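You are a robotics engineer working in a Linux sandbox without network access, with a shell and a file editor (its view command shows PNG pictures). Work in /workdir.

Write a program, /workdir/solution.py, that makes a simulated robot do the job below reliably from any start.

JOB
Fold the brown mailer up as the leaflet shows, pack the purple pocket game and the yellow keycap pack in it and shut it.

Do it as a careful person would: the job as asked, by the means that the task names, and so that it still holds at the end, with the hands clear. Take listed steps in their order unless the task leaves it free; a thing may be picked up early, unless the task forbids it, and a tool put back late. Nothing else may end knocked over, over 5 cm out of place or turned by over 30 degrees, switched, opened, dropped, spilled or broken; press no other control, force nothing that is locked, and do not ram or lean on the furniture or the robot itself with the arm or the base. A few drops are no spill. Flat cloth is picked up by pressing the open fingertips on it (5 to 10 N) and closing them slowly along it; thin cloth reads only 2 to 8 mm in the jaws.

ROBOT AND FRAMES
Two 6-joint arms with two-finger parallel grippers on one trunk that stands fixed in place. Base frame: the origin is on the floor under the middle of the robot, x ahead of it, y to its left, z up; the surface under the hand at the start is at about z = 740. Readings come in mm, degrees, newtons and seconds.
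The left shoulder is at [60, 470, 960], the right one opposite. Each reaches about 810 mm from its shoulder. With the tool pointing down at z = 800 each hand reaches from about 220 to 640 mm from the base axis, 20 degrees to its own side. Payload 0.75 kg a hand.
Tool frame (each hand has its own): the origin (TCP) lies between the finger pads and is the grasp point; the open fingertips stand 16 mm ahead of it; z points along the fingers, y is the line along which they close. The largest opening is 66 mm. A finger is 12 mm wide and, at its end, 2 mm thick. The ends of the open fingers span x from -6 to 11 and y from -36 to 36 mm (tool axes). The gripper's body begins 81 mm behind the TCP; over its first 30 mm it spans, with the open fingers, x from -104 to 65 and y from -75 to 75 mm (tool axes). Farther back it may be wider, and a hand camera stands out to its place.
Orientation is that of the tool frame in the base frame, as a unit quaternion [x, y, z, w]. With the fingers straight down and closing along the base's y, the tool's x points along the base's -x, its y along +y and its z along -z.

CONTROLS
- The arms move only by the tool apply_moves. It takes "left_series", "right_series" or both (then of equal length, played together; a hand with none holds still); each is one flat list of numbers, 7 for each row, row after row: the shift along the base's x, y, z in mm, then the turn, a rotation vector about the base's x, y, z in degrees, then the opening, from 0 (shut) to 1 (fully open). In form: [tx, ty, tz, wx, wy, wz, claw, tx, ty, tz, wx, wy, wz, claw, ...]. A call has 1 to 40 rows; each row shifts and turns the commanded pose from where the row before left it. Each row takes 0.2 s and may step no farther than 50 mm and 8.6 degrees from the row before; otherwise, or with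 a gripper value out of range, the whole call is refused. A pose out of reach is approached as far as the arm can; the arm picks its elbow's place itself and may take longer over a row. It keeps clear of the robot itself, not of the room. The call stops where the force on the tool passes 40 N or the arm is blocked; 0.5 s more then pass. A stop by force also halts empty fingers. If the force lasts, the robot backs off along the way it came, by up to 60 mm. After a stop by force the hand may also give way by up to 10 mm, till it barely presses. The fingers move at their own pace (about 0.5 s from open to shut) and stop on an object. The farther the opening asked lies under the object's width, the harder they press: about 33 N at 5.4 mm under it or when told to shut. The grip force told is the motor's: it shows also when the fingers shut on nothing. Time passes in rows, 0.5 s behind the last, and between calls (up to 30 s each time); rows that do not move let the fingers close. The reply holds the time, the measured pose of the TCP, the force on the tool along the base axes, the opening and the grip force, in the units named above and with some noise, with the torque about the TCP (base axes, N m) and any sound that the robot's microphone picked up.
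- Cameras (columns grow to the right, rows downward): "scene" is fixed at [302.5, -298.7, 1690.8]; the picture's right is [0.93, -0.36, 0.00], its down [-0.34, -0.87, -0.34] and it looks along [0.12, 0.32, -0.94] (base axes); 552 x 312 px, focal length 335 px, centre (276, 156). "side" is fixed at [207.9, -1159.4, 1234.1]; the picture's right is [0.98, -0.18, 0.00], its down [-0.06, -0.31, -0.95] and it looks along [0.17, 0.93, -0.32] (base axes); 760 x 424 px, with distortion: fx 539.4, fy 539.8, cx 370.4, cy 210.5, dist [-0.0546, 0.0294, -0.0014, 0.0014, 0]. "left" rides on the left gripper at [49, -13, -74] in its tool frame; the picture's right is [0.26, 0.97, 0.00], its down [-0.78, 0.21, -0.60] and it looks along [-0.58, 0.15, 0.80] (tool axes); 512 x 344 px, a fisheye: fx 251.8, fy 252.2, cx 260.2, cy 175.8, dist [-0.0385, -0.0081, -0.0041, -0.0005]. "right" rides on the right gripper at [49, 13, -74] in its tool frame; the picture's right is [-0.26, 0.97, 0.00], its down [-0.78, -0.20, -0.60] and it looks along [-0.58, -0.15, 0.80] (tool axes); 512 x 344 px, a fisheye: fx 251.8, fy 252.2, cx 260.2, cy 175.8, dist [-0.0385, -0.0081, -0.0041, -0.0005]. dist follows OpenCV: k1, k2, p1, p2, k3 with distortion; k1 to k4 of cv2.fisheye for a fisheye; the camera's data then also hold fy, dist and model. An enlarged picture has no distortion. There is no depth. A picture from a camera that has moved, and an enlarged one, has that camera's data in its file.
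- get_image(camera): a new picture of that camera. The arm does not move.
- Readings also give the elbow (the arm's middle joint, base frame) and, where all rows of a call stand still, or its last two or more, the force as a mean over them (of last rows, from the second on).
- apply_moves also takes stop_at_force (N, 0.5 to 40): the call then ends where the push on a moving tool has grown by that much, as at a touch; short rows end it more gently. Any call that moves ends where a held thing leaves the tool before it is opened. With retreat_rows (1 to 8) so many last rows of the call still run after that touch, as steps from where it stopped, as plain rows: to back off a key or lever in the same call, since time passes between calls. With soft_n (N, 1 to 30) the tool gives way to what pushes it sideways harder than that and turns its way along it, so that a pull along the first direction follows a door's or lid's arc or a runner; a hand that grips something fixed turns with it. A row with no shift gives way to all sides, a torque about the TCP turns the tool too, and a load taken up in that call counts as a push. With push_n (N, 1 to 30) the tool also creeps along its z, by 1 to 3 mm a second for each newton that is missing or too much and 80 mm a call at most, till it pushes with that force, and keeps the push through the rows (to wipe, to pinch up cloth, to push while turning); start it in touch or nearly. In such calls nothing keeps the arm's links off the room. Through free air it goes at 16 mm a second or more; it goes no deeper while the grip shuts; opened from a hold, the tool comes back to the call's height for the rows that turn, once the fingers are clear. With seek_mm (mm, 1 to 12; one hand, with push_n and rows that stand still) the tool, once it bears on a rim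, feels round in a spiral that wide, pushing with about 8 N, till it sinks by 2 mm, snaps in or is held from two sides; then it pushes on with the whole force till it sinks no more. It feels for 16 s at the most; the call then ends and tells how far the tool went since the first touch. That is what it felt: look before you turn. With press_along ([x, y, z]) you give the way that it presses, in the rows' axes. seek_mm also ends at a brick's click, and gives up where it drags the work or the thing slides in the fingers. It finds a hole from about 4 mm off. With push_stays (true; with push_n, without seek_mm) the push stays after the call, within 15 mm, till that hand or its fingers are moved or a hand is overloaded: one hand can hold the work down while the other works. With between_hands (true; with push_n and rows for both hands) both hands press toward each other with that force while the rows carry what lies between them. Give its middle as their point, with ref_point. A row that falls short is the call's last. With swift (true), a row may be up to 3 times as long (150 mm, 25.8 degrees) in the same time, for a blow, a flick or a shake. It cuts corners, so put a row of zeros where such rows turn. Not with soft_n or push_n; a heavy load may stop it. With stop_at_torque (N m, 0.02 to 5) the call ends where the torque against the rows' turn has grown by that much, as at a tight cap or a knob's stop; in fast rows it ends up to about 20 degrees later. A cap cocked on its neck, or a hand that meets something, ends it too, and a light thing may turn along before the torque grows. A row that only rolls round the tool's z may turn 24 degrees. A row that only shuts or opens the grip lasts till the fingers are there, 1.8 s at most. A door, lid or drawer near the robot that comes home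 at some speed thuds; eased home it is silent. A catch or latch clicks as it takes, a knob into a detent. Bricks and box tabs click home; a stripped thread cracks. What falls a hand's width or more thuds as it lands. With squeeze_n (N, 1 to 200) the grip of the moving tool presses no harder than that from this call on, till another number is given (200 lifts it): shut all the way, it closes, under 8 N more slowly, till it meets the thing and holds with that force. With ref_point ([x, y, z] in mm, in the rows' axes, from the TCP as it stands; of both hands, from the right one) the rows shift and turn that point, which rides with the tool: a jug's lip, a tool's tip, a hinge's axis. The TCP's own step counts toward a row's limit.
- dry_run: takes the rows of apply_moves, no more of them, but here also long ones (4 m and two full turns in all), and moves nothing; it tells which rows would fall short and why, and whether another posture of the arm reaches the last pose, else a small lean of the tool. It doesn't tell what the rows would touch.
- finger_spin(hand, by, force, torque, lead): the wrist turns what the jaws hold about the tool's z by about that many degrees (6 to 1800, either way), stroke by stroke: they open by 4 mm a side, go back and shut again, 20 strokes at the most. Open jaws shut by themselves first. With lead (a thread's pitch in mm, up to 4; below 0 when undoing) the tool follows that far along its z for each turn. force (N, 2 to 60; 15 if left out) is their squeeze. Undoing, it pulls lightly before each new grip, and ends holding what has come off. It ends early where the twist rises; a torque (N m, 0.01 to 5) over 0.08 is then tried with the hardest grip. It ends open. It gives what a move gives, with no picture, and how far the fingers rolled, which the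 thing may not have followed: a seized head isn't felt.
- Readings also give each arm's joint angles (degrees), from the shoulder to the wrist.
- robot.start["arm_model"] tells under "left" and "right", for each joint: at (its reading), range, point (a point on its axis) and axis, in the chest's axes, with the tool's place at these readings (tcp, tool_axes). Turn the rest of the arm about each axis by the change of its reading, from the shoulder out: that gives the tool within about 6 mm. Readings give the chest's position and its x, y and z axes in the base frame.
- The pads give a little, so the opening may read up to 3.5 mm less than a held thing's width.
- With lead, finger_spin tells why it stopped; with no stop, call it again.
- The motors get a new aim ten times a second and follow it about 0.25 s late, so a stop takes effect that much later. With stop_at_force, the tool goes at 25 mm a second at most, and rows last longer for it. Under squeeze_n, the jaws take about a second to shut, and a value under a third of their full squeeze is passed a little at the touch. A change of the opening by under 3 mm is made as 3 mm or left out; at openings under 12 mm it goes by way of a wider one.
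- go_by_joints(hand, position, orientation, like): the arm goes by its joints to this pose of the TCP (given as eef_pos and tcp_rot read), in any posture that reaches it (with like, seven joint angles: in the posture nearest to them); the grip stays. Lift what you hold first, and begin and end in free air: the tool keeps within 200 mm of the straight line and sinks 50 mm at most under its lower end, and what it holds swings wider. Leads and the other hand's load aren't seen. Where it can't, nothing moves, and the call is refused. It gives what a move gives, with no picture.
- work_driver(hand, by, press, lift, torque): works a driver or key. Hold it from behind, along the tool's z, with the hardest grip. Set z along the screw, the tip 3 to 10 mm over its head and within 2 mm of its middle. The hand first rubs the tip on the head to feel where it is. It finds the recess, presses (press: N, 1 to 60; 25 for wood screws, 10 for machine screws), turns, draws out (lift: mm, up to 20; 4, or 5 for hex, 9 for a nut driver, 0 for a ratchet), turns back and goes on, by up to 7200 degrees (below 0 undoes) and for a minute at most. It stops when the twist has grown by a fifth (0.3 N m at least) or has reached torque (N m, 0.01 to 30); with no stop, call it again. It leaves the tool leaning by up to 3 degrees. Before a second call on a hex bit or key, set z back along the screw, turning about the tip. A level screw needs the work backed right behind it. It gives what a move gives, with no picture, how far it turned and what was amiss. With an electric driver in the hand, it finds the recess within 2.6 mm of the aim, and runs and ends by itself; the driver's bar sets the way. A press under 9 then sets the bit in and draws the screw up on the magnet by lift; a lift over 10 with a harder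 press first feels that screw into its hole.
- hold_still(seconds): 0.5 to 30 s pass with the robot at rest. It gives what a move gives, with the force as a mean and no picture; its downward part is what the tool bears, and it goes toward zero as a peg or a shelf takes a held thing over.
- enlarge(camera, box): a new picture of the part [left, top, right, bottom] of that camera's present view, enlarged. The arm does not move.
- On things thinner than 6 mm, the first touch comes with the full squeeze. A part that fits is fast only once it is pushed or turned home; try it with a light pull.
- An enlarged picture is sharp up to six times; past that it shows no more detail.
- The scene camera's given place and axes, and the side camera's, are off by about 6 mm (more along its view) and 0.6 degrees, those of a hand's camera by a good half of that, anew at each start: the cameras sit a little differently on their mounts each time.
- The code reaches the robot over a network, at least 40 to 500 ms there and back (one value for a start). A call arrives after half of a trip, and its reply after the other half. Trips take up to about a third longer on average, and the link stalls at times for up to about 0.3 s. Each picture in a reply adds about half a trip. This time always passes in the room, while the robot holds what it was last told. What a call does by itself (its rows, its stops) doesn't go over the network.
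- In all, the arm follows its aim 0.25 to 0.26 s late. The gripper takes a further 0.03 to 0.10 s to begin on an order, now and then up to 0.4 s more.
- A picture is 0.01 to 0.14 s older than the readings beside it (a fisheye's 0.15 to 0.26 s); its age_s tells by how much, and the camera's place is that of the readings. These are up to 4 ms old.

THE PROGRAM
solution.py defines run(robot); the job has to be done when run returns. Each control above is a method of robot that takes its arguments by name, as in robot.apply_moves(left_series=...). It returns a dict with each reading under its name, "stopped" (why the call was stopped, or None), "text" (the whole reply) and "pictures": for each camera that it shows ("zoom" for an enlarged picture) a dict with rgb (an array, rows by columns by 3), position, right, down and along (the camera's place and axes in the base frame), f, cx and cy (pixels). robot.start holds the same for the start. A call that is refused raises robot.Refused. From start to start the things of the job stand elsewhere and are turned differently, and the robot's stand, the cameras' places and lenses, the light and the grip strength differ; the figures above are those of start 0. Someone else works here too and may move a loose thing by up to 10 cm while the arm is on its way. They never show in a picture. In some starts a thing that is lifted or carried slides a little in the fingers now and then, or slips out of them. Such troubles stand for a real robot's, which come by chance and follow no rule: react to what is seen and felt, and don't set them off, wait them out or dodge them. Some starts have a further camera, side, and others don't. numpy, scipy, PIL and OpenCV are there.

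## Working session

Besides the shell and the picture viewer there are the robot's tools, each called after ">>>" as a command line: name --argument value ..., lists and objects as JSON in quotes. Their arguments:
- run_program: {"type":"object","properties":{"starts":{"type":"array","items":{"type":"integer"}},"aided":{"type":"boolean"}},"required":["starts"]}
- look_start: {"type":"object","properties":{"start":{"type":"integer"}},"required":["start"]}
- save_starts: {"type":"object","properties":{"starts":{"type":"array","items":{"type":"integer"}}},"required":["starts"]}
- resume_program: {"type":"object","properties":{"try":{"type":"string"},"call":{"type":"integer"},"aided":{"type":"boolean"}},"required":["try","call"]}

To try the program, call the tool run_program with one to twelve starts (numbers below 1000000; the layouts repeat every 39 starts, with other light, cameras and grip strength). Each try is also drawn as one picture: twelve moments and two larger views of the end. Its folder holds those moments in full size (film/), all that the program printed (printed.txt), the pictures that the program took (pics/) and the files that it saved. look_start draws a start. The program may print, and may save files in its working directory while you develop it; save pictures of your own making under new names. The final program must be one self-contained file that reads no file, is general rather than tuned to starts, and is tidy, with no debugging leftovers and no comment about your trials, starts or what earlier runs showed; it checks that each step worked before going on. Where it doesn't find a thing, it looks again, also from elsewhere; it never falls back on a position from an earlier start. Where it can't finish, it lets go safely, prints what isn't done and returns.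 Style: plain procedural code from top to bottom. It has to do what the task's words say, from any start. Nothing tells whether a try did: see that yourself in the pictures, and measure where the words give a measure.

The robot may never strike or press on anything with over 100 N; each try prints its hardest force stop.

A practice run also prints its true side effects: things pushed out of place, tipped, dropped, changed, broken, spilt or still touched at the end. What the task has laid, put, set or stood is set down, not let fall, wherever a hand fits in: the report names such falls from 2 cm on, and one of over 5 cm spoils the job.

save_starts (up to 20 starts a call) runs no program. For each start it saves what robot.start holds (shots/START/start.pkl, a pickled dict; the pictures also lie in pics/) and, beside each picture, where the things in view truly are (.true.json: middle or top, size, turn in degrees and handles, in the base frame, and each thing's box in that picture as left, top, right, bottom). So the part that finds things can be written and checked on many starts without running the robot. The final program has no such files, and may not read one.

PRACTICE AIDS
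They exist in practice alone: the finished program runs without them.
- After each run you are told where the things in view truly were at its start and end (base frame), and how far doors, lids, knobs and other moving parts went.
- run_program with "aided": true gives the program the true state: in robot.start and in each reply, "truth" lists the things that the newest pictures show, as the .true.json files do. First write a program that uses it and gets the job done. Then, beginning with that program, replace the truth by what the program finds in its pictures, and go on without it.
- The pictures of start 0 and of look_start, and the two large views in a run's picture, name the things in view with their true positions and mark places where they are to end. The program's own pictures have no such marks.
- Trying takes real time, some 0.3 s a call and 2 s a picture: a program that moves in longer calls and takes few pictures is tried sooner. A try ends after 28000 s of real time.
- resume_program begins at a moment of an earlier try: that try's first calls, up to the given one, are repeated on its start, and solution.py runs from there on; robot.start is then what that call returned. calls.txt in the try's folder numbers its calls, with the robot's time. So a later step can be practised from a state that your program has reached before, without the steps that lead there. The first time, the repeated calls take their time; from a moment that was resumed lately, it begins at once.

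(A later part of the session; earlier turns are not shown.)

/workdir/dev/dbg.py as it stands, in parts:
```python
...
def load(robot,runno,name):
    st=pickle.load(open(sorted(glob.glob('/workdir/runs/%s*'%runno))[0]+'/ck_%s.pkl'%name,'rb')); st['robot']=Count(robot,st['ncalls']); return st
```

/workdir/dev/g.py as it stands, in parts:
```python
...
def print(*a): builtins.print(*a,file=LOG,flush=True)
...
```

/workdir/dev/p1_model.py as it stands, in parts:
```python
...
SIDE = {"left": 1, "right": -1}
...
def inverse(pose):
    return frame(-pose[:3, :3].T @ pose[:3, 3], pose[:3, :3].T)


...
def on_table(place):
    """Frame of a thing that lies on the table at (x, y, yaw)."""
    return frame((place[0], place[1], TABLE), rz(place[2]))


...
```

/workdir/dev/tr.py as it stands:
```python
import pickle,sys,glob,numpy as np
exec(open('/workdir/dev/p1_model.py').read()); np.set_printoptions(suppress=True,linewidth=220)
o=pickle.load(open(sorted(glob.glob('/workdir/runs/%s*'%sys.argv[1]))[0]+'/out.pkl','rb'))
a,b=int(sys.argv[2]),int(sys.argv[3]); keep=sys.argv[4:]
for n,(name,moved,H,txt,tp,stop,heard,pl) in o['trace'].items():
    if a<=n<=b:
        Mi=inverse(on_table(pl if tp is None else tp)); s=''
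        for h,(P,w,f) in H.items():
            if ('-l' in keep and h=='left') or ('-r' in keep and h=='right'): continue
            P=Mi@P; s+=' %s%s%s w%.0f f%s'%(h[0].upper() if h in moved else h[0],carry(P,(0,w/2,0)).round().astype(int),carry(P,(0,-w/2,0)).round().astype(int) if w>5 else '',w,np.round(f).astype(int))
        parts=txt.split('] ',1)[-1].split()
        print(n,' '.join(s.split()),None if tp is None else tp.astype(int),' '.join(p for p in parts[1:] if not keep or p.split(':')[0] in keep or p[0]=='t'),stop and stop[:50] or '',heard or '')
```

```bash
cd /workdir/dev; python3 tr.py 077_start12 249 256 ro rt ri -l; echo;  python3 tr.py 077_start12 283 292 lo lt li -r; echo; python3 tr.py 077_start23 227 237 ro rt ri -l; echo; python3 tr.py 077_start23 263 271 lo lt li -r; grep -n "roll_side\|HEARD" ../runs/077_start1/log.txt
```

```text
249 R[ 11 -42 24][ 10 -85 17] w43 f[ 0 -4 0] [378   5  -2] t0 ro:90 rt:98 ri:39  
250 R[ 11 -46 22][ 10 -87 15] w42 f[-1 0 0] [378   6  -2] t0 ro:90 rt:98 ri:43 stopped in row 3 (right hand): the held thing left 
251 R[ 9 -43 18][ 8 -85 12] w42 f[-1 -2 2] [378   6  -2] t0 ro:90 rt:98 ri:44  
252 R[ 10 -74 15][ 9 -84 14] w10 f[0 3 2] [378   6  -2] t0 ro:89 rt:69 ri:109  
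253 R[ 9 -75 13][ 9 -84 12] w9 f[ 3 5 16] [378   6  -2] t0 ro:89 rt:80 ri:100  
254 R[ 10 -75 13][ 10 -85 12] w10 f[ 4 4 21] [378   6  -2] t0 ro:89 rt:80 ri:99  click, click
255 R[ 9 -72 98][ 9 -95 96] w24 f[ 0 1 -1] [378   6  -2] t0 ro:89 rt:80 ri:98  
256 R[ -65 -262 170][ -1 -276 166] w66 f[1 2 0] [378   6  -2] t0 ri:98  

283 L[ 6 85 27][ 7 35 38] w51 f[-1 2 0] [378   2  -3] t0 lo:90 lt:89 li:32  
284 L[11 85 16][12 42 24] w44 f[ 0 -1 2] [378   2  -3] t0 lo:90 lt:98 li:39  
285 L[11 85 14][11 44 21] w41 f[-2 1 2] [378   2  -3] t0 lo:90 lt:98 li:43  
286 L[11 83 16][12 70 18] w13 f[ 0 -2 2] [378   2  -3] t0 lo:89 lt:71 li:102  
287 L[12 83 16][12 71 17] w13 f[ 0 -2 18] [378   2  -3] t0 lo:89 lt:71 li:103  
288 L[12 83 16][12 71 17] w12 f[ 1 -7 23] [378   2  -3] t0 lo:89 lt:70 li:104  
289 L[11 83 15][11 71 16] w12 f[ 5 -6 25] [378   2  -3] t0 lo:89 lt:70 li:105  
290 L[ 9 93 97][ 9 69 100] w24 f[ 0 0 -1] [378   2  -3] t0 lo:89 lt:69 li:105  
291 L[-24 266 168][-87 246 172] w66 f[1 0 0] [378   2  -3] t0 lo:89 li:105  

227 R[ 9 -35 38][ 8 -84 27] w51 f[3 1 0] [380   3   0] t0 ro:90 rt:89 ri:31  
228 R[ 12 -41 24][ 11 -84 17] w43 f[ 1 -3 -1] [381   3   0] t0 ro:90 rt:99 ri:39  
229 R[ 10 -42 22][ 10 -83 15] w42 f[ 2 -2 1] [381   3   0] t0 ro:90 rt:99 ri:41  
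230 R[ 12 -74 16][ 12 -83 15] w9 f[0 0 0] [381   4   0] t0 ro:89 rt:70 ri:109  
231 R[ 11 -74 15][ 12 -83 15] w9 f[ 2 4 12] [381   4   0] t0 ro:89 rt:72 ri:107  
232 R[ 12 -74 15][ 12 -83 15] w9 f[ 6 8 21] [381   4   0] t0 ro:89 rt:73 ri:106  
233 R[ 11 -74 16][ 12 -83 15] w9 f[ 6 9 24] [381   4   0] t0 ro:89 rt:75 ri:104  
234 R[ 11 -68 102][ 11 -92 99] w24 f[ 1 0 -2] [381   4   0] t0 ro:89 rt:77 ri:101  
235 R[ -77 -256 172][ -13 -272 168] w66 f[2 0 0] [381   4   0] t0 ro:89 ri:101  

263 L[12 87 17][12 44 24] w44 f[0 3 2] [382   0  -1] t0 lo:90 lt:98 li:38  
264 L[ 9 87 15][10 46 22] w42 f[-2 1 1] [382  -1  -2] t0 lo:90 lt:98 li:42 stopped in row 3 (left hand): the held thing left  
265 L[ 9 87 14][10 45 21] w42 f[0 6 2] [382  -1  -2] t0 lo:90 lt:98 li:42  
266 L[11 86 13][11 77 14] w9 f[ 2 -2 2] [382  -1  -2] t0 lo:89 lt:75 li:105  
267 L[11 87 13][11 78 14] w9 f[ 2 -2 15] [382  -1  -2] t0 lo:89 lt:76 li:103  
268 L[11 87 13][11 78 14] w9 f[ 2 -4 24] [382  -1  -2] t0 lo:89 lt:79 li:101  
269 L[11 87 12][11 78 13] w9 f[ 4 -4 28] [382  -1  -2] t0 lo:89 lt:80 li:99  click, click
270 L[ 9 94 96][10 70 98] w24 f[-1 -1 -2] [382   0  -2] t0 lo:89 lt:81 li:98  
271 L[-23 268 166][-86 250 170] w66 f[ 0 0 -1] [382   0  -2] t0 li:98  
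46:roll_side l left outer @203
52:roll_side r right outer @238
65:   HEARD 305 click, click
72:   HEARD 338 click, click
```

```bash
cd /workdir/dev; python3 tr.py 077_start27 78 101 lw L B -r; echo; python3 tr.py 077_start12 86 110 lw L B -r
```

```text
78 L[169 128 30][170 63 34] w66 f[-2 2 -1] [265  59   9] t0  
79 L[170 128 2][170 63 5] w65 f[ 5 -4 15] [265  59   9] t0  
80 L[168 122 2][169 69 4] w54 f[ 5 -3 17] [265  59   9] t0  
81 L[169 112 29][170 69 5] w49 f[-5 10 18] [267  58   9] t0 lw:34  
82 l[169 114 27][170 75 6] w45 f[-6 11 14] [268  58   8] t0 lw:32  
83 L[162 135 105][164 69 107] w66 f[0 1 1] [269  57   8] t0 lw:13  
84 L[126 194 169][ 61 187 173] w66 f[ 4 -2 0] [269  57   8] t0  
88 L[169 109 103][180 143 68] w50 f[ 0 -1 2] [269  57   8] t0 lw:13  
89 L[178 102 65][178 136 29] w50 f[-4 1 1] [269  57   8] t0 lw:13  
90 L[175 87 26][175 98 14] w16 f[-4 1 0] [270  57   7] t0 lw:10  
91 L[176 93 18] w0 f[ 4 -2 -1] [270  57   7] t0 lw:10  
92 L[201 137 117][201 146 107] w14 f[ 1 -1 -2] [270  57   7] t0 lw:10  
93 L[121 197 170][ 56 189 174] w66 f[0 0 0] [270  57   7] t0  
97 L[168 111 103][178 144 67] w50 f[ 2 -1 3] [270  57   7] t0 lw:10  
98 L[175 103 65][175 137 28] w50 f[ 0 0 -1] [270  57   7] t0 lw:10  
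99 L[177 86 25][177 97 13] w16 f[ 3 0 -1] [271  57   7] t0 lw:10  
100 L[177 91 19] w0 f[ 5 -1 -1] [271  57   7] t0 lw:10  
101 L[204 135 117][204 145 107] w14 f[-1 0 -1] [271  56   7] t0 lw:10  

86 L[171 127 30][171 61 34] w66 f[-1 0 -1] [306  63  11] t0  
87 L[172 128 1][173 62 4] w66 f[ 5 -5 14] [306  63  11] t0  
88 L[170 120 1][171 65 3] w54 f[ 4 -4 16] [306  63  11] t0  
89 L[171 110 26][172 71 4] w44 f[-7 10 16] [308  63  11] t0 lw:32  
90 l[170 113 25][171 74 4] w44 f[-7 11 15] [308  63  10] t0 lw:32  
91 L[167 131 103][168 65 106] w66 f[ 3 -2 -1] [309  63  10] t0 lw:13  
92 L[ 93 192 168][ 27 187 173] w66 f[-2 1 -1] [309  63  10] t0  
96 L[171 107 102][181 141 66] w50 f[ 2 -1 2] [309  63  10] t0 lw:13  
97 L[178 101 63][178 135 27] w50 f[-1 0 0] [309  63  10] t0 lw:13  
98 L[185 108 24][184 120 11] w17 f[ 0 14 4] [313  62   8] t0 lw:11  
99 L[187 115 19] w0 f[ 3 14 4] [314  62   8] t0 lw:21  
100 L[210 158 116][210 168 106] w14 f[ 0 0 -1] [314  62   8] t0 lw:14  
101 L[ 82 197 168][ 16 190 173] w66 f[-3 1 -1] [314  62   8] t0  
105 L[166 110 105][184 142 71] w50 f[-5 0 2] [314  62   8] t0 lw:14  
106 L[179 101 64][179 135 27] w50 f[0 0 0] [314  62   8] t0 lw:14  
107 L[179 88 23][179 99 11] w16 f[-3 3 0] [314  62   8] t1 lw:26  
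108 L[180 89 18] w2 f[-2 1 1] [314  62   8] t0 lw:42  
109 L[ 62 95 130] w2 f[2 4 2] [311  62   9] t1 L:10  
110 L[ 63 97 127] w2 f[ 2 0 -1] [378   1  -3] t0 L:9 lw:2  
```

```bash
cd /workdir/dev; cat > pin.py <<'EOF'
import pickle,sys,glob,numpy as np
exec(open('/workdir/dev/p1_model.py').read()); np.set_printoptions(suppress=True,linewidth=220)
for run in sys.argv[1:]:
  for d in sorted(glob.glob('/workdir/runs/%s*'%run)):
    try: o=pickle.load(open(d+'/out.pkl','rb'))
    except: continue
    tr=o.get('trace',{}); ks=sorted(tr)
    for i,n in enumerate(ks[1:],1):
        name,moved,H,txt,tp,stop,heard,pl=tr[n]
        A=dict(p.split(':') for p in txt.split() if ':' in p)
        for h in moved:
            c=h[0]
            if H[h][1]<20 and tr[ks[i-1]][2][h][1]>33 and int(A.get(c+'o',0))>80 and tp is not None and abs(H[h][0][2,3]-755)<12 and abs(H[h][0][1,3]-tp[1])<110:
                P=inverse(on_table(tp))@H[h][0]; s=SIDE[h]
                y=P[:3,1]*np.sign(P[1,1]); out=[]
                for m in ks[i:i+7]:
                    B=dict(p.split(':') for p in tr[m][3].split() if ':' in p)
                    out.append('%s/%s w%.0f%s'%(B.get(c+'t'),B.get(c+'i'),tr[m][2][h][1],'*' if tr[m][6] else ''))
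                    if tr[m][2][h][1]>20: break
                print(d[14:],c,n,'mid',(P[:3,3]*(1,s,1)).round(1),'tilt %.1f yaw %.1f'%(np.degrees(-s*y[2]),np.degrees(s*y[0])),' | '.join(out))
EOF
python3 pin.py 06 07
```

```text
069_start20 l 222 mid [ 5.4 80.9 24.5] tilt 2.3 yaw 0.1 70/109 w9 | 71/108 w9 | 81/99 w9* | 80/98 w24
069_start20 r 252 mid [ 6.9 74.  25.3] tilt 3.2 yaw -0.6 83/83 w18 | 82/84 w17 | 82/85 w17 | 81/85 w17 | 51/49 w24
071_start20 l 216 mid [ 8.9 80.8 15. ] tilt 5.3 yaw -0.4 72/108 w9 | 74/106 w9 | 80/99 w9* | 80/98 w24
071_start20 r 250 mid [ 9.9 76.9 15.6] tilt 5.6 yaw -0.4 70/109 w10 | 78/102 w10 | 80/100 w10* | 80/98 w24
073_start21 r 232 mid [13.2 80.1 14. ] tilt 5.0 yaw -0.7 75/105 w9 | 76/103 w9 | 78/102 w9 | 80/100 w9* | 80/98 w24
073_start21 l 267 mid [14.1 77.4 16.2] tilt 5.4 yaw 0.1 73/107 w9 | 75/105 w9 | 76/103 w9 | 78/101 w9 | 79/99 w24
073_start22 r 266 mid [11.  78.  15.1] tilt 5.4 yaw 0.6 73/107 w9 | 73/106 w9 | 74/106 w9 | 76/104 w9 | 76/102 w24
073_start22 l 301 mid [10.6 80.2 14.2] tilt 5.3 yaw -0.0 72/107 w9 | 73/107 w9 | 74/106 w9 | 75/104 w9 | 76/102 w24
074_start13 r 249 mid [13.5 76.9 15.1] tilt 5.4 yaw -0.2 73/107 w9 | 73/106 w9 | 74/105 w9 | 76/103 w9 | 78/101 w24
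074_start13 l 284 mid [12.7 81.5 15.5] tilt 5.2 yaw 0.1 71/108 w9 | 73/106 w9 | 74/105 w9 | 76/103 w9 | 78/100 w24
074_start24 r 335 mid [10.4 79.3 15.9] tilt 5.5 yaw -0.3 71/109 w9 | 72/107 w9 | 73/106 w9 | 76/104 w9 | 77/102 w24
074_start24 l 370 mid [12.9 79.5 14.5] tilt 5.6 yaw 0.5 71/109 w9 | 71/108 w9 | 73/107 w9 | 75/105 w9 | 77/101 w24
074_start27 r 251 mid [10.8 76.1 15.2] tilt 5.6 yaw 0.5 72/107 w9 | 74/106 w9 | 75/105 w9 | 76/103 w9 | 78/100 w24
074_start27 l 286 mid [ 8.2 82.4 16.2] tilt 5.2 yaw -1.0 71/108 w9 | 72/107 w9 | 73/106 w9 | 75/104 w9 | 77/101 w24
074_start33 l 233 mid [ 3.7 77.1 13.9] tilt 5.4 yaw -0.3 71/108 w9 | 73/107 w9 | 74/105 w9 | 77/103 w9 | 78/100 w24
074_start33 r 268 mid [ 5.5 82.2 15.3] tilt 5.1 yaw 0.3 72/107 w9 | 74/106 w9 | 75/105 w9 | 77/103 w9 | 79/99 w24
074_start36 r 243 mid [10.8 75.  15.4] tilt 5.4 yaw -0.9 70/109 w9 | 77/103 w9 | 80/100 w9* | 80/98 w24
074_start36 l 278 mid [13.2 82.6 13.7] tilt 5.5 yaw 0.5 70/109 w9 | 74/105 w9 | 77/102 w9 | 80/99 w9* | 81/98 w24
077_start1 l 220 mid [ 9.2 82.9 16.1] tilt 5.5 yaw -1.5 72/108 w9 | 73/106 w9 | 74/106 w9 | 75/105 w9 | 77/101 w24
077_start1 r 255 mid [12.9 75.7 17. ] tilt 5.5 yaw -0.3 70/109 w9 | 71/108 w9 | 72/107 w9 | 74/106 w9 | 76/102 w24
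077_start12 r 252 mid [ 9.5 79.  14.4] tilt 5.6 yaw -0.5 69/109 w10 | 80/100 w9 | 80/99 w10* | 80/98 w24
077_start12 l 286 mid [11.5 76.7 17. ] tilt 6.4 yaw -0.8 71/102 w13 | 71/103 w13 | 70/104 w12 | 70/105 w12 | 69/105 w24
077_start23 r 230 mid [11.7 78.4 15.4] tilt 5.5 yaw 0.1 70/109 w9 | 72/107 w9 | 73/106 w9 | 75/104 w9 | 77/101 w24
077_start23 l 266 mid [10.6 81.9 13.7] tilt 5.2 yaw -0.1 75/105 w9 | 76/103 w9 | 79/101 w9 | 80/99 w9* | 81/98 w24
```

```bash
cd /workdir/dev; python3 tr.py 077_start23 366 436 L T lw rw; grep -n "shut_lid" -A8 ../runs/077_start1/log.txt | cut -c1-150
```

```text
366 L[-44 144 123][ -6 143 123] w38 f[ 2 -2 0] r[ -70 -253 172][ -5 -267 168] w66 f[0 0 0] [382  -2  -2] t0 L:-1 T:67 lw:94 rw:92  
367 L[-26 270 167][-90 252 172] w66 f[-1 0 -2] r[ -70 -253 172][ -5 -267 168] w66 f[ 2 0 -1] [382  -2  -2] t0 lw:94 rw:92  
368 L[-40 77 83][-6 77 83] w34 f[ 2 -1 0] r[ -70 -253 173][ -5 -267 169] w66 f[ 0 0 -1] [382  -2  -2] t0 L:-1 T:67 lw:94 rw:92  
372 L[-44 81 60][-10 80 60] w34 f[ 4 -3 23] r[ -70 -253 173][ -5 -267 169] w66 f[1 0 0] [382  -2  -2] t2 L:-1 T:67 lw:94  
376 l[-43 80 61][-9 80 61] w34 f[ 2 -3 22] R[ 27 14 197][ 73 13 189] w46 f[-5 -4 -1] [382  -1  -2] t2 L:-1 T:67 lw:94 rw:92  
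377 l[-44 80 60][-10 80 60] w34 f[ 2 -2 21] R[ 27 14 182][ 72 13 174] w46 f[ 0 -2 0] [382  -1  -2] t2 L:-1 T:67 lw:94 rw:92  
378 l[-44 80 60][-10 80 60] w34 f[ 2 -2 21] R[ -7 15 160][ 38 15 153] w46 f[4 3 2] [382  -1  -2] t1 L:9 T:86 lw:94 rw:92  
379 l[-44 80 60][-10 80 60] w34 f[ 1 -3 20] R[-21 15 150][ 22 15 144] w43 f[6 4 4] [382  -1  -2] t1 L:20 T:83 lw:94 rw:92  
380 l[-44 79 60][-10 79 60] w34 f[ 2 -4 21] R[-44 13 107][ -3 13 118] w43 f[-1 1 3] [382   0  -2] t0 L:42 T:94 lw:95 rw:92  
381 l[-44 79 60][-10 79 60] w34 f[ 2 -4 20] R[-36 12 87][-10 12 108] w34 f[0 3 1] [382   0  -2] t0 L:50 T:120 lw:96 rw:92  
382 l[-44 79 61][-10 79 61] w34 f[-2 2 6] R[-39 13 70][-18 12 93] w31 f[-1 2 1] [382   0  -2] t0 L:63 T:122 lw:97 rw:92 stopped in row 9 (right hand): the held thing left 
383 L[-43 80 60][-9 80 60] w34 f[-4 1 7] R[-39 13 71][-17 13 93] w31 f[-1 1 2] [382   0  -2] t0 L:62 T:122 lw:97 rw:92 stopped in row 4 (right hand): the held thing left 
384 L[-43 79 60][-9 79 60] w34 f[-2 1 25] R[-38 13 71][-16 12 93] w31 f[-2 4 4] [382   0  -2] t0 L:62 T:122 lw:97 rw:92  
385 l[-42 80 60][-8 80 60] w34 f[-3 3 25] R[-43 12 73][-17 11 90] w31 f[-1 -4 2] [382   0  -2] t0 L:66 T:122 lw:97 rw:92  
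386 l[-42 82 60][-8 82 59] w34 f[ 1 2 27] R[-46 14 69][-21 14 82] w28 f[2 6 3] [382  -1  -2] t0 L:72 T:120 lw:97 rw:92  
387 L[-44 150 124][-10 149 124] w34 f[-1 0 -1] r[-46 14 68][-21 14 81] w28 f[2 6 4] [382  -1  -2] t0 L:72 T:118 lw:94 rw:92  
388 L[-24 270 165][-88 251 170] w66 f[-2 0 -2] r[-46 14 69][-21 14 82] w28 f[1 4 2] [382  -1  -2] t0 L:72 T:112 lw:94 rw:92  
389 l[-24 268 166][-87 250 170] w66 f[ 2 -2 2] R[-47 13 81][-21 13 82] w26 f[-2 -3 5] [382   0  -2] t0 L:72 T:112 lw:94 rw:92 stopped in row 5 (right hand): the held thing left 
390 L[-30 267 167][-93 247 171] w66 f[ 1 -1 -1] R[-48 13 81][-22 14 82] w26 f[ 4 3 10] [382   0  -3] t0 L:72 T:106 lw:94 rw:92  
391 l[-29 264 167][-91 244 171] w66 f[ 1 -1 1] R[-46 13 84][-20 14 81] w26 f[-1 -5 19] [381   3  -3] t0 L:74 T:102 lw:94 rw:92  
392 l[-31 265 166][-94 245 171] w66 f[0 0 1] R[-49 -7 196][ -9 -7 192] w40 f[ 0 0 -1] [383   3  -3] t0 L:66 T:102 lw:94 rw:92  
393 l[-32 265 166][-94 245 171] w66 f[ 1 -1 0] R[ -66 -259 171][ -1 -272 166] w66 f[2 1 0] [383   3  -3] t0 lw:94 rw:92  
397 L[-43 81 80][-9 81 80] w34 f[ 0 1 -1] r[ -66 -257 171][ -1 -270 166] w66 f[ 1 1 -1] [383   1  -3] t0 L:66 T:102 lw:94 rw:92  
401 L[-45 87 57][-11 86 57] w34 f[ 2 -4 20] r[ -68 -253 170][ -3 -266 166] w66 f[1 1 0] [384  -4  -3] t0 L:73 T:100 lw:94 rw:92  
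405 L[-46 155 127][-12 155 127] w34 f[ 0 0 -2] r[ -68 -253 171][ -3 -266 166] w66 f[ 0 -1 0] [384  -4  -3] t0 L:73 T:100 lw:94 rw:92  
406 L[-32 270 169][-94 250 173] w66 f[-2 0 -1] r[ -68 -253 171][ -3 -266 166] w66 f[-1 0 0] [384  -4  -3] t0 lw:94 rw:92  
407 L[-43 79 83][-9 79 83] w34 f[-2 2 0] r[ -68 -253 171][ -3 -266 166] w66 f[0 0 0] [384  -4  -3] t0 L:73 T:100 lw:94 rw:92  
411 L[-43 86 58][-9 87 58] w34 f[ 6 -1 24] r[ -70 -249 171][ -5 -262 166] w66 f[0 1 0] [386  -8  -3] t1 L:66 T:101 lw:94 rw:92  
415 L[-47 153 127][-13 153 127] w34 f[ 2 -1 0] r[ -70 -249 171][ -5 -262 166] w66 f[1 0 0] [386  -8  -3] t0 L:66 T:101 lw:94 rw:92  
416 L[-33 273 167][-96 253 172] w66 f[-1 0 -2] r[ -70 -249 171][ -5 -262 166] w66 f[1 0 0] [386  -8  -3] t0 lw:94 rw:92  
417 L[-44 80 83][-10 79 83] w34 f[-4 2 -2] r[ -70 -249 171][ -5 -262 166] w66 f[-1 0 -1] [386  -8  -3] t0 L:66 T:101 lw:94 rw:92  
421 L[-44 82 60][-10 83 60] w34 f[ 6 -4 22] r[ -71 -246 171][ -6 -259 166] w66 f[ 0 -1 0] [387 -11  -3] t0 L:81 T:96 lw:94 rw:92  
425 l[-43 84 60][-9 84 60] w34 f[ 4 -3 23] R[-41 14 101][-15 14 108] w26 f[3 5 1] [386 -11  -3] t1 L:81 T:96 lw:94 rw:92  
426 L[-46 154 125][-12 154 125] w34 f[ 3 -2 -1] r[-41 14 101][-16 14 108] w26 f[2 4 0] [386 -11  -3] t0 L:81 T:96 lw:94 rw:92  
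427 L[-33 278 168][-96 258 173] w66 f[-2 1 0] r[-41 14 101][-16 13 108] w26 f[1 3 1] [386 -11  -3] t0 L:81 T:96 lw:94 rw:92  
428 l[-33 277 169][-96 258 173] w66 f[-2 1 -1] R[-52 12 72][-26 12 72] w26 f[3 5 2] [386 -11  -3] t0 L:81 T:96 lw:94 rw:92  
429 l[-33 277 169][-96 258 173] w66 f[-1 1 0] R[-54 13 66][-28 12 62] w26 f[1 2 1] [386 -11  -3] t0 L:89 T:90 lw:94 rw:92  
430 l[-33 277 168][-96 258 173] w66 f[0 0 0] R[-55 10 61][-29 10 57] w26 f[4 6 5] [386 -11  -3] t0 L:91 T:88 lw:94 rw:92  
431 l[-33 278 168][-96 258 173] w66 f[ 0 0 -2] r[-55 10 61][-29 10 58] w26 f[3 5 5] [386 -11  -3] t0 L:91 T:88 lw:94 rw:92  
432 l[-33 278 168][-96 258 173] w66 f[-1 0 -1] R[-53 -14 146][-28 -14 142] w26 f[-3 -4 -2] [386 -11  -3] t0 L:91 T:88 lw:94 rw:92  
433 l[-33 277 169][-95 258 173] w66 f[-1 0 1] R[ -71 -244 172][ -7 -257 168] w66 f[1 1 0] [386 -11  -3] t0 lw:94 rw:92  
79:shut_lid r lid @363
80-   STOP 372 stopped in row 7 (right hand): the held thing left the tool; the commanded pose is now the
81-  L40 [402  -3  -4] h762 d[ 3.5  3.8 -0.5] t0 rt 81/93 lt 79/94 lfe 93/89 ri 98/85 rw 85/92 rbe 93/89 li 98/85 lw 92/88 lbe 95/89
82-CK 8 384 t 908.0
```

```bash
cd /workdir/dev; python3 tr.py 077_start23 380 394 -l | cut -c1-260; python3 tr.py 077_start23 425 431 -l | cut -c1-260; ls ../runs/077_start23/pics | tail -40 | tr '\n' ' '
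```

```text
380 R[-44 13 107][ -3 13 118] w43 f[-1 1 3] [382   0  -2] t0  
381 R[-36 12 87][-10 12 108] w34 f[0 3 1] [382   0  -2] t0  
382 R[-39 13 70][-18 12 93] w31 f[-1 2 1] [382   0  -2] t0 stopped in row 9 (right hand): the held thing left 
383 R[-39 13 71][-17 13 93] w31 f[-1 1 2] [382   0  -2] t0 stopped in row 4 (right hand): the held thing left 
384 R[-38 13 71][-16 12 93] w31 f[-2 4 4] [382   0  -2] t0  
385 R[-43 12 73][-17 11 90] w31 f[-1 -4 2] [382   0  -2] t0  
386 R[-46 14 69][-21 14 82] w28 f[2 6 3] [382  -1  -2] t0  
387 r[-46 14 68][-21 14 81] w28 f[2 6 4] [382  -1  -2] t0  
388 r[-46 14 69][-21 14 82] w28 f[1 4 2] [382  -1  -2] t0  
389 R[-47 13 81][-21 13 82] w26 f[-2 -3 5] [382   0  -2] t0 stopped in row 5 (right hand): the held thing left 
390 R[-48 13 81][-22 14 82] w26 f[ 4 3 10] [382   0  -3] t0  
391 R[-46 13 84][-20 14 81] w26 f[-1 -5 19] [381   3  -3] t0  
392 R[-49 -7 196][ -9 -7 192] w40 f[ 0 0 -1] [383   3  -3] t0  
393 R[ -66 -259 171][ -1 -272 166] w66 f[2 1 0] [383   3  -3] t0  
425 R[-41 14 101][-15 14 108] w26 f[3 5 1] [386 -11  -3] t1  
426 r[-41 14 101][-16 14 108] w26 f[2 4 0] [386 -11  -3] t0  
427 r[-41 14 101][-16 13 108] w26 f[1 3 1] [386 -11  -3] t0  
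428 R[-52 12 72][-26 12 72] w26 f[3 5 2] [386 -11  -3] t0  
429 R[-54 13 66][-28 12 62] w26 f[1 2 1] [386 -11  -3] t0  
430 R[-55 10 61][-29 10 57] w26 f[4 6 5] [386 -11  -3] t0  
431 r[-55 10 61][-29 10 58] w26 f[3 5 5] [386 -11  -3] t0  
451_zoom.json 451_zoom.png 452_right.json 452_right.png 454_zoom.json 454_zoom.png 455_zoom.json 455_zoom.png 456_right.json 456_right.png 460_zoom.json 460_zoom.png 461_zoom.json 461_zoom.png 462_right.json 462_right.png 464_zoom.json 464_zoom.png 465_zoom.json 465_zoom.png 466_right.json 466_right.png 470_zoom.json 470_zoom.png 471_zoom.json 471_zoom.png 472_right.json 472_right.png 474_zoom.json 474_zoom.png 475_zoom.json 475_zoom.png 476_right.json 476_right.png 487_zoom.json 487_zoom.png 488_zoom.json 488_zoom.png 489_right.json 489_right.png 
```

```bash
cd /workdir/dev; python3 tr.py 077_start23 380 431 -l -r F B L T lw rw lt li rt ri| cut -c1-200 | head -32; cat mont.py; ls ../runs/077_start23/pics | sed -n '/^4[0-4]/p' | grep png | tr '\n' ' '; sed -n '386,398p' ../runs/077_start23/calls.txt | cut -c1-100
```

```text
380  [382   0  -2] t0 F:89 B:91 L:42 T:94 lt:95 li:85 lw:95 rt:94 rw:92  
381  [382   0  -2] t0 F:89 B:91 L:50 T:120 lt:95 li:85 lw:96 rt:94 rw:92  
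382  [382   0  -2] t0 F:89 L:63 T:122 lt:95 li:85 lw:97 rt:94 rw:92 stopped in row 9 (right hand): the held thing left 
383  [382   0  -2] t0 F:89 L:62 T:122 lt:95 li:85 lw:97 rt:94 rw:92 stopped in row 4 (right hand): the held thing left 
384  [382   0  -2] t0 F:89 L:62 T:122 lt:95 li:85 lw:97 rt:94 rw:92  
385  [382   0  -2] t0 F:89 L:66 T:122 lt:95 li:85 lw:97 rt:94 rw:92  
386  [382  -1  -2] t0 F:89 L:72 T:120 lt:95 li:85 lw:97 rt:94 rw:92  
387  [382  -1  -2] t0 F:89 B:91 L:72 T:118 lt:95 li:85 lw:94 rt:94 rw:92  
388  [382  -1  -2] t0 F:89 B:91 L:72 T:112 lt:95 li:85 lw:94 rt:94 rw:92  
389  [382   0  -2] t0 F:89 B:91 L:72 T:112 lt:94 li:85 lw:94 rt:94 rw:92 stopped in row 5 (right hand): the held thing left 
390  [382   0  -3] t0 F:89 B:91 L:72 T:106 lt:94 li:85 lw:94 rt:94 rw:92  
391  [381   3  -3] t0 F:89 B:90 L:74 T:102 lt:94 li:85 lw:94 rt:94 rw:92  
392  [383   3  -3] t0 F:89 B:89 L:66 T:102 lt:94 lw:94 rt:94 ri:84 rw:92  
393  [383   3  -3] t0 lt:94 li:85 lw:94 rt:94 ri:84 rw:92  
397  [383   1  -3] t0 F:89 B:89 L:66 T:102 lt:94 li:85 lw:94 rt:94 rw:92  
401  [384  -4  -3] t0 F:89 B:89 L:73 T:100 lt:93 li:85 lw:94 rt:94 rw:92  
405  [384  -4  -3] t0 F:89 B:89 L:73 T:100 lt:93 li:85 lw:94 rt:94 rw:92  
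406  [384  -4  -3] t0 lt:93 li:85 lw:94 rt:94 ri:84 rw:92  
407  [384  -4  -3] t0 F:89 B:89 L:73 T:100 lt:93 li:85 lw:94 rt:94 rw:92  
411  [386  -8  -3] t1 F:88 B:89 L:66 T:101 lt:90 li:88 lw:94 rt:94 rw:92  
415  [386  -8  -3] t0 F:88 B:89 L:66 T:101 lt:90 li:88 lw:94 rt:94 rw:92  
416  [386  -8  -3] t0 lt:90 li:88 lw:94 rt:94 ri:84 rw:92  
417  [386  -8  -3] t0 F:88 B:89 L:66 T:101 lt:90 li:88 lw:94 rt:94 rw:92  
421  [387 -11  -3] t0 F:89 B:90 L:81 T:96 lt:90 li:88 lw:94 rt:94 rw:92  
425  [386 -11  -3] t1 F:89 B:90 L:81 T:96 lt:90 li:88 lw:94 rt:94 rw:92  
426  [386 -11  -3] t0 F:89 B:90 L:81 T:96 lt:90 li:88 lw:94 rt:94 rw:92  
427  [386 -11  -3] t0 F:89 B:90 L:81 T:96 lt:90 li:88 lw:94 rt:94 rw:92  
428  [386 -11  -3] t0 F:89 L:81 T:96 lt:90 li:88 lw:94 rt:94 ri:84 rw:92  
429  [386 -11  -3] t0 F:89 B:90 L:89 T:90 lt:90 li:88 lw:94 rt:94 rw:92  
430  [386 -11  -3] t0 F:89 L:91 T:88 lt:90 li:88 lw:94 rt:94 ri:84 rw:92  
431  [386 -11  -3] t0 F:89 L:91 T:88 lt:90 li:88 lw:94 rt:94 ri:84 rw:92  
import pickle,numpy as np,cv2,sys,glob
d=sorted(glob.glob('/workdir/runs/*'))[-1] if sys.argv[1]=='last' else glob.glob('/workdir/runs/%s_*'%sys.argv[1])[0]
o=pickle.load(open(d+'/out.pkl','rb'))
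nc=int(sys.argv[2]); w=int(sys.argv[3]); keys=sys.argv[4:] or [k for k in o if isinstance(o[k],dict) and 'rgb' in o[k]]
ims=[]
for k in keys:
    im=o[k]['rgb']; h=int(w*0.6); s=min(w/im.shape[1],h/im.shape[0]); im=cv2.resize(im,None,fx=s,fy=s,interpolation=cv2.INTER_AREA)
    c=np.zeros((h,w,3),np.uint8); c[:im.shape[0],:im.shape[1]]=im[:h,:w]
    cv2.putText(c,k,(4,16),0,0.55,(255,0,0),2); ims.append(c)
while len(ims)%nc: ims.append(0*ims[0])
cv2.imwrite('/workdir/dev/m.png',np.vstack([np.hstack(ims[i:i+nc]) for i in range(0,len(ims),nc)])[:,:,::-1])
400_zoom.png 401_zoom.png 402_right.png 413_zoom.png 414_zoom.png 415_right.png 419_zoom.png 420_zoom.png 421_right.png 423_zoom.png 424_zoom.png 425_right.png 445_zoom.png 446_zoom.png 447_right.png 386 1055.0 s apply_moves
387 1057.9 s apply_moves
388 1064.4 s apply_moves
389 1066.8 s apply_moves
390 1068.5 s apply_moves
391 1071.1 s apply_moves
392 1074.4 s apply_moves
393 1077.7 s apply_moves
394 1078.1 s enlarge
395 1078.7 s enlarge
396 1079.3 s get_image
397 1087.9 s apply_moves
398 1088.4 s enlarge
```

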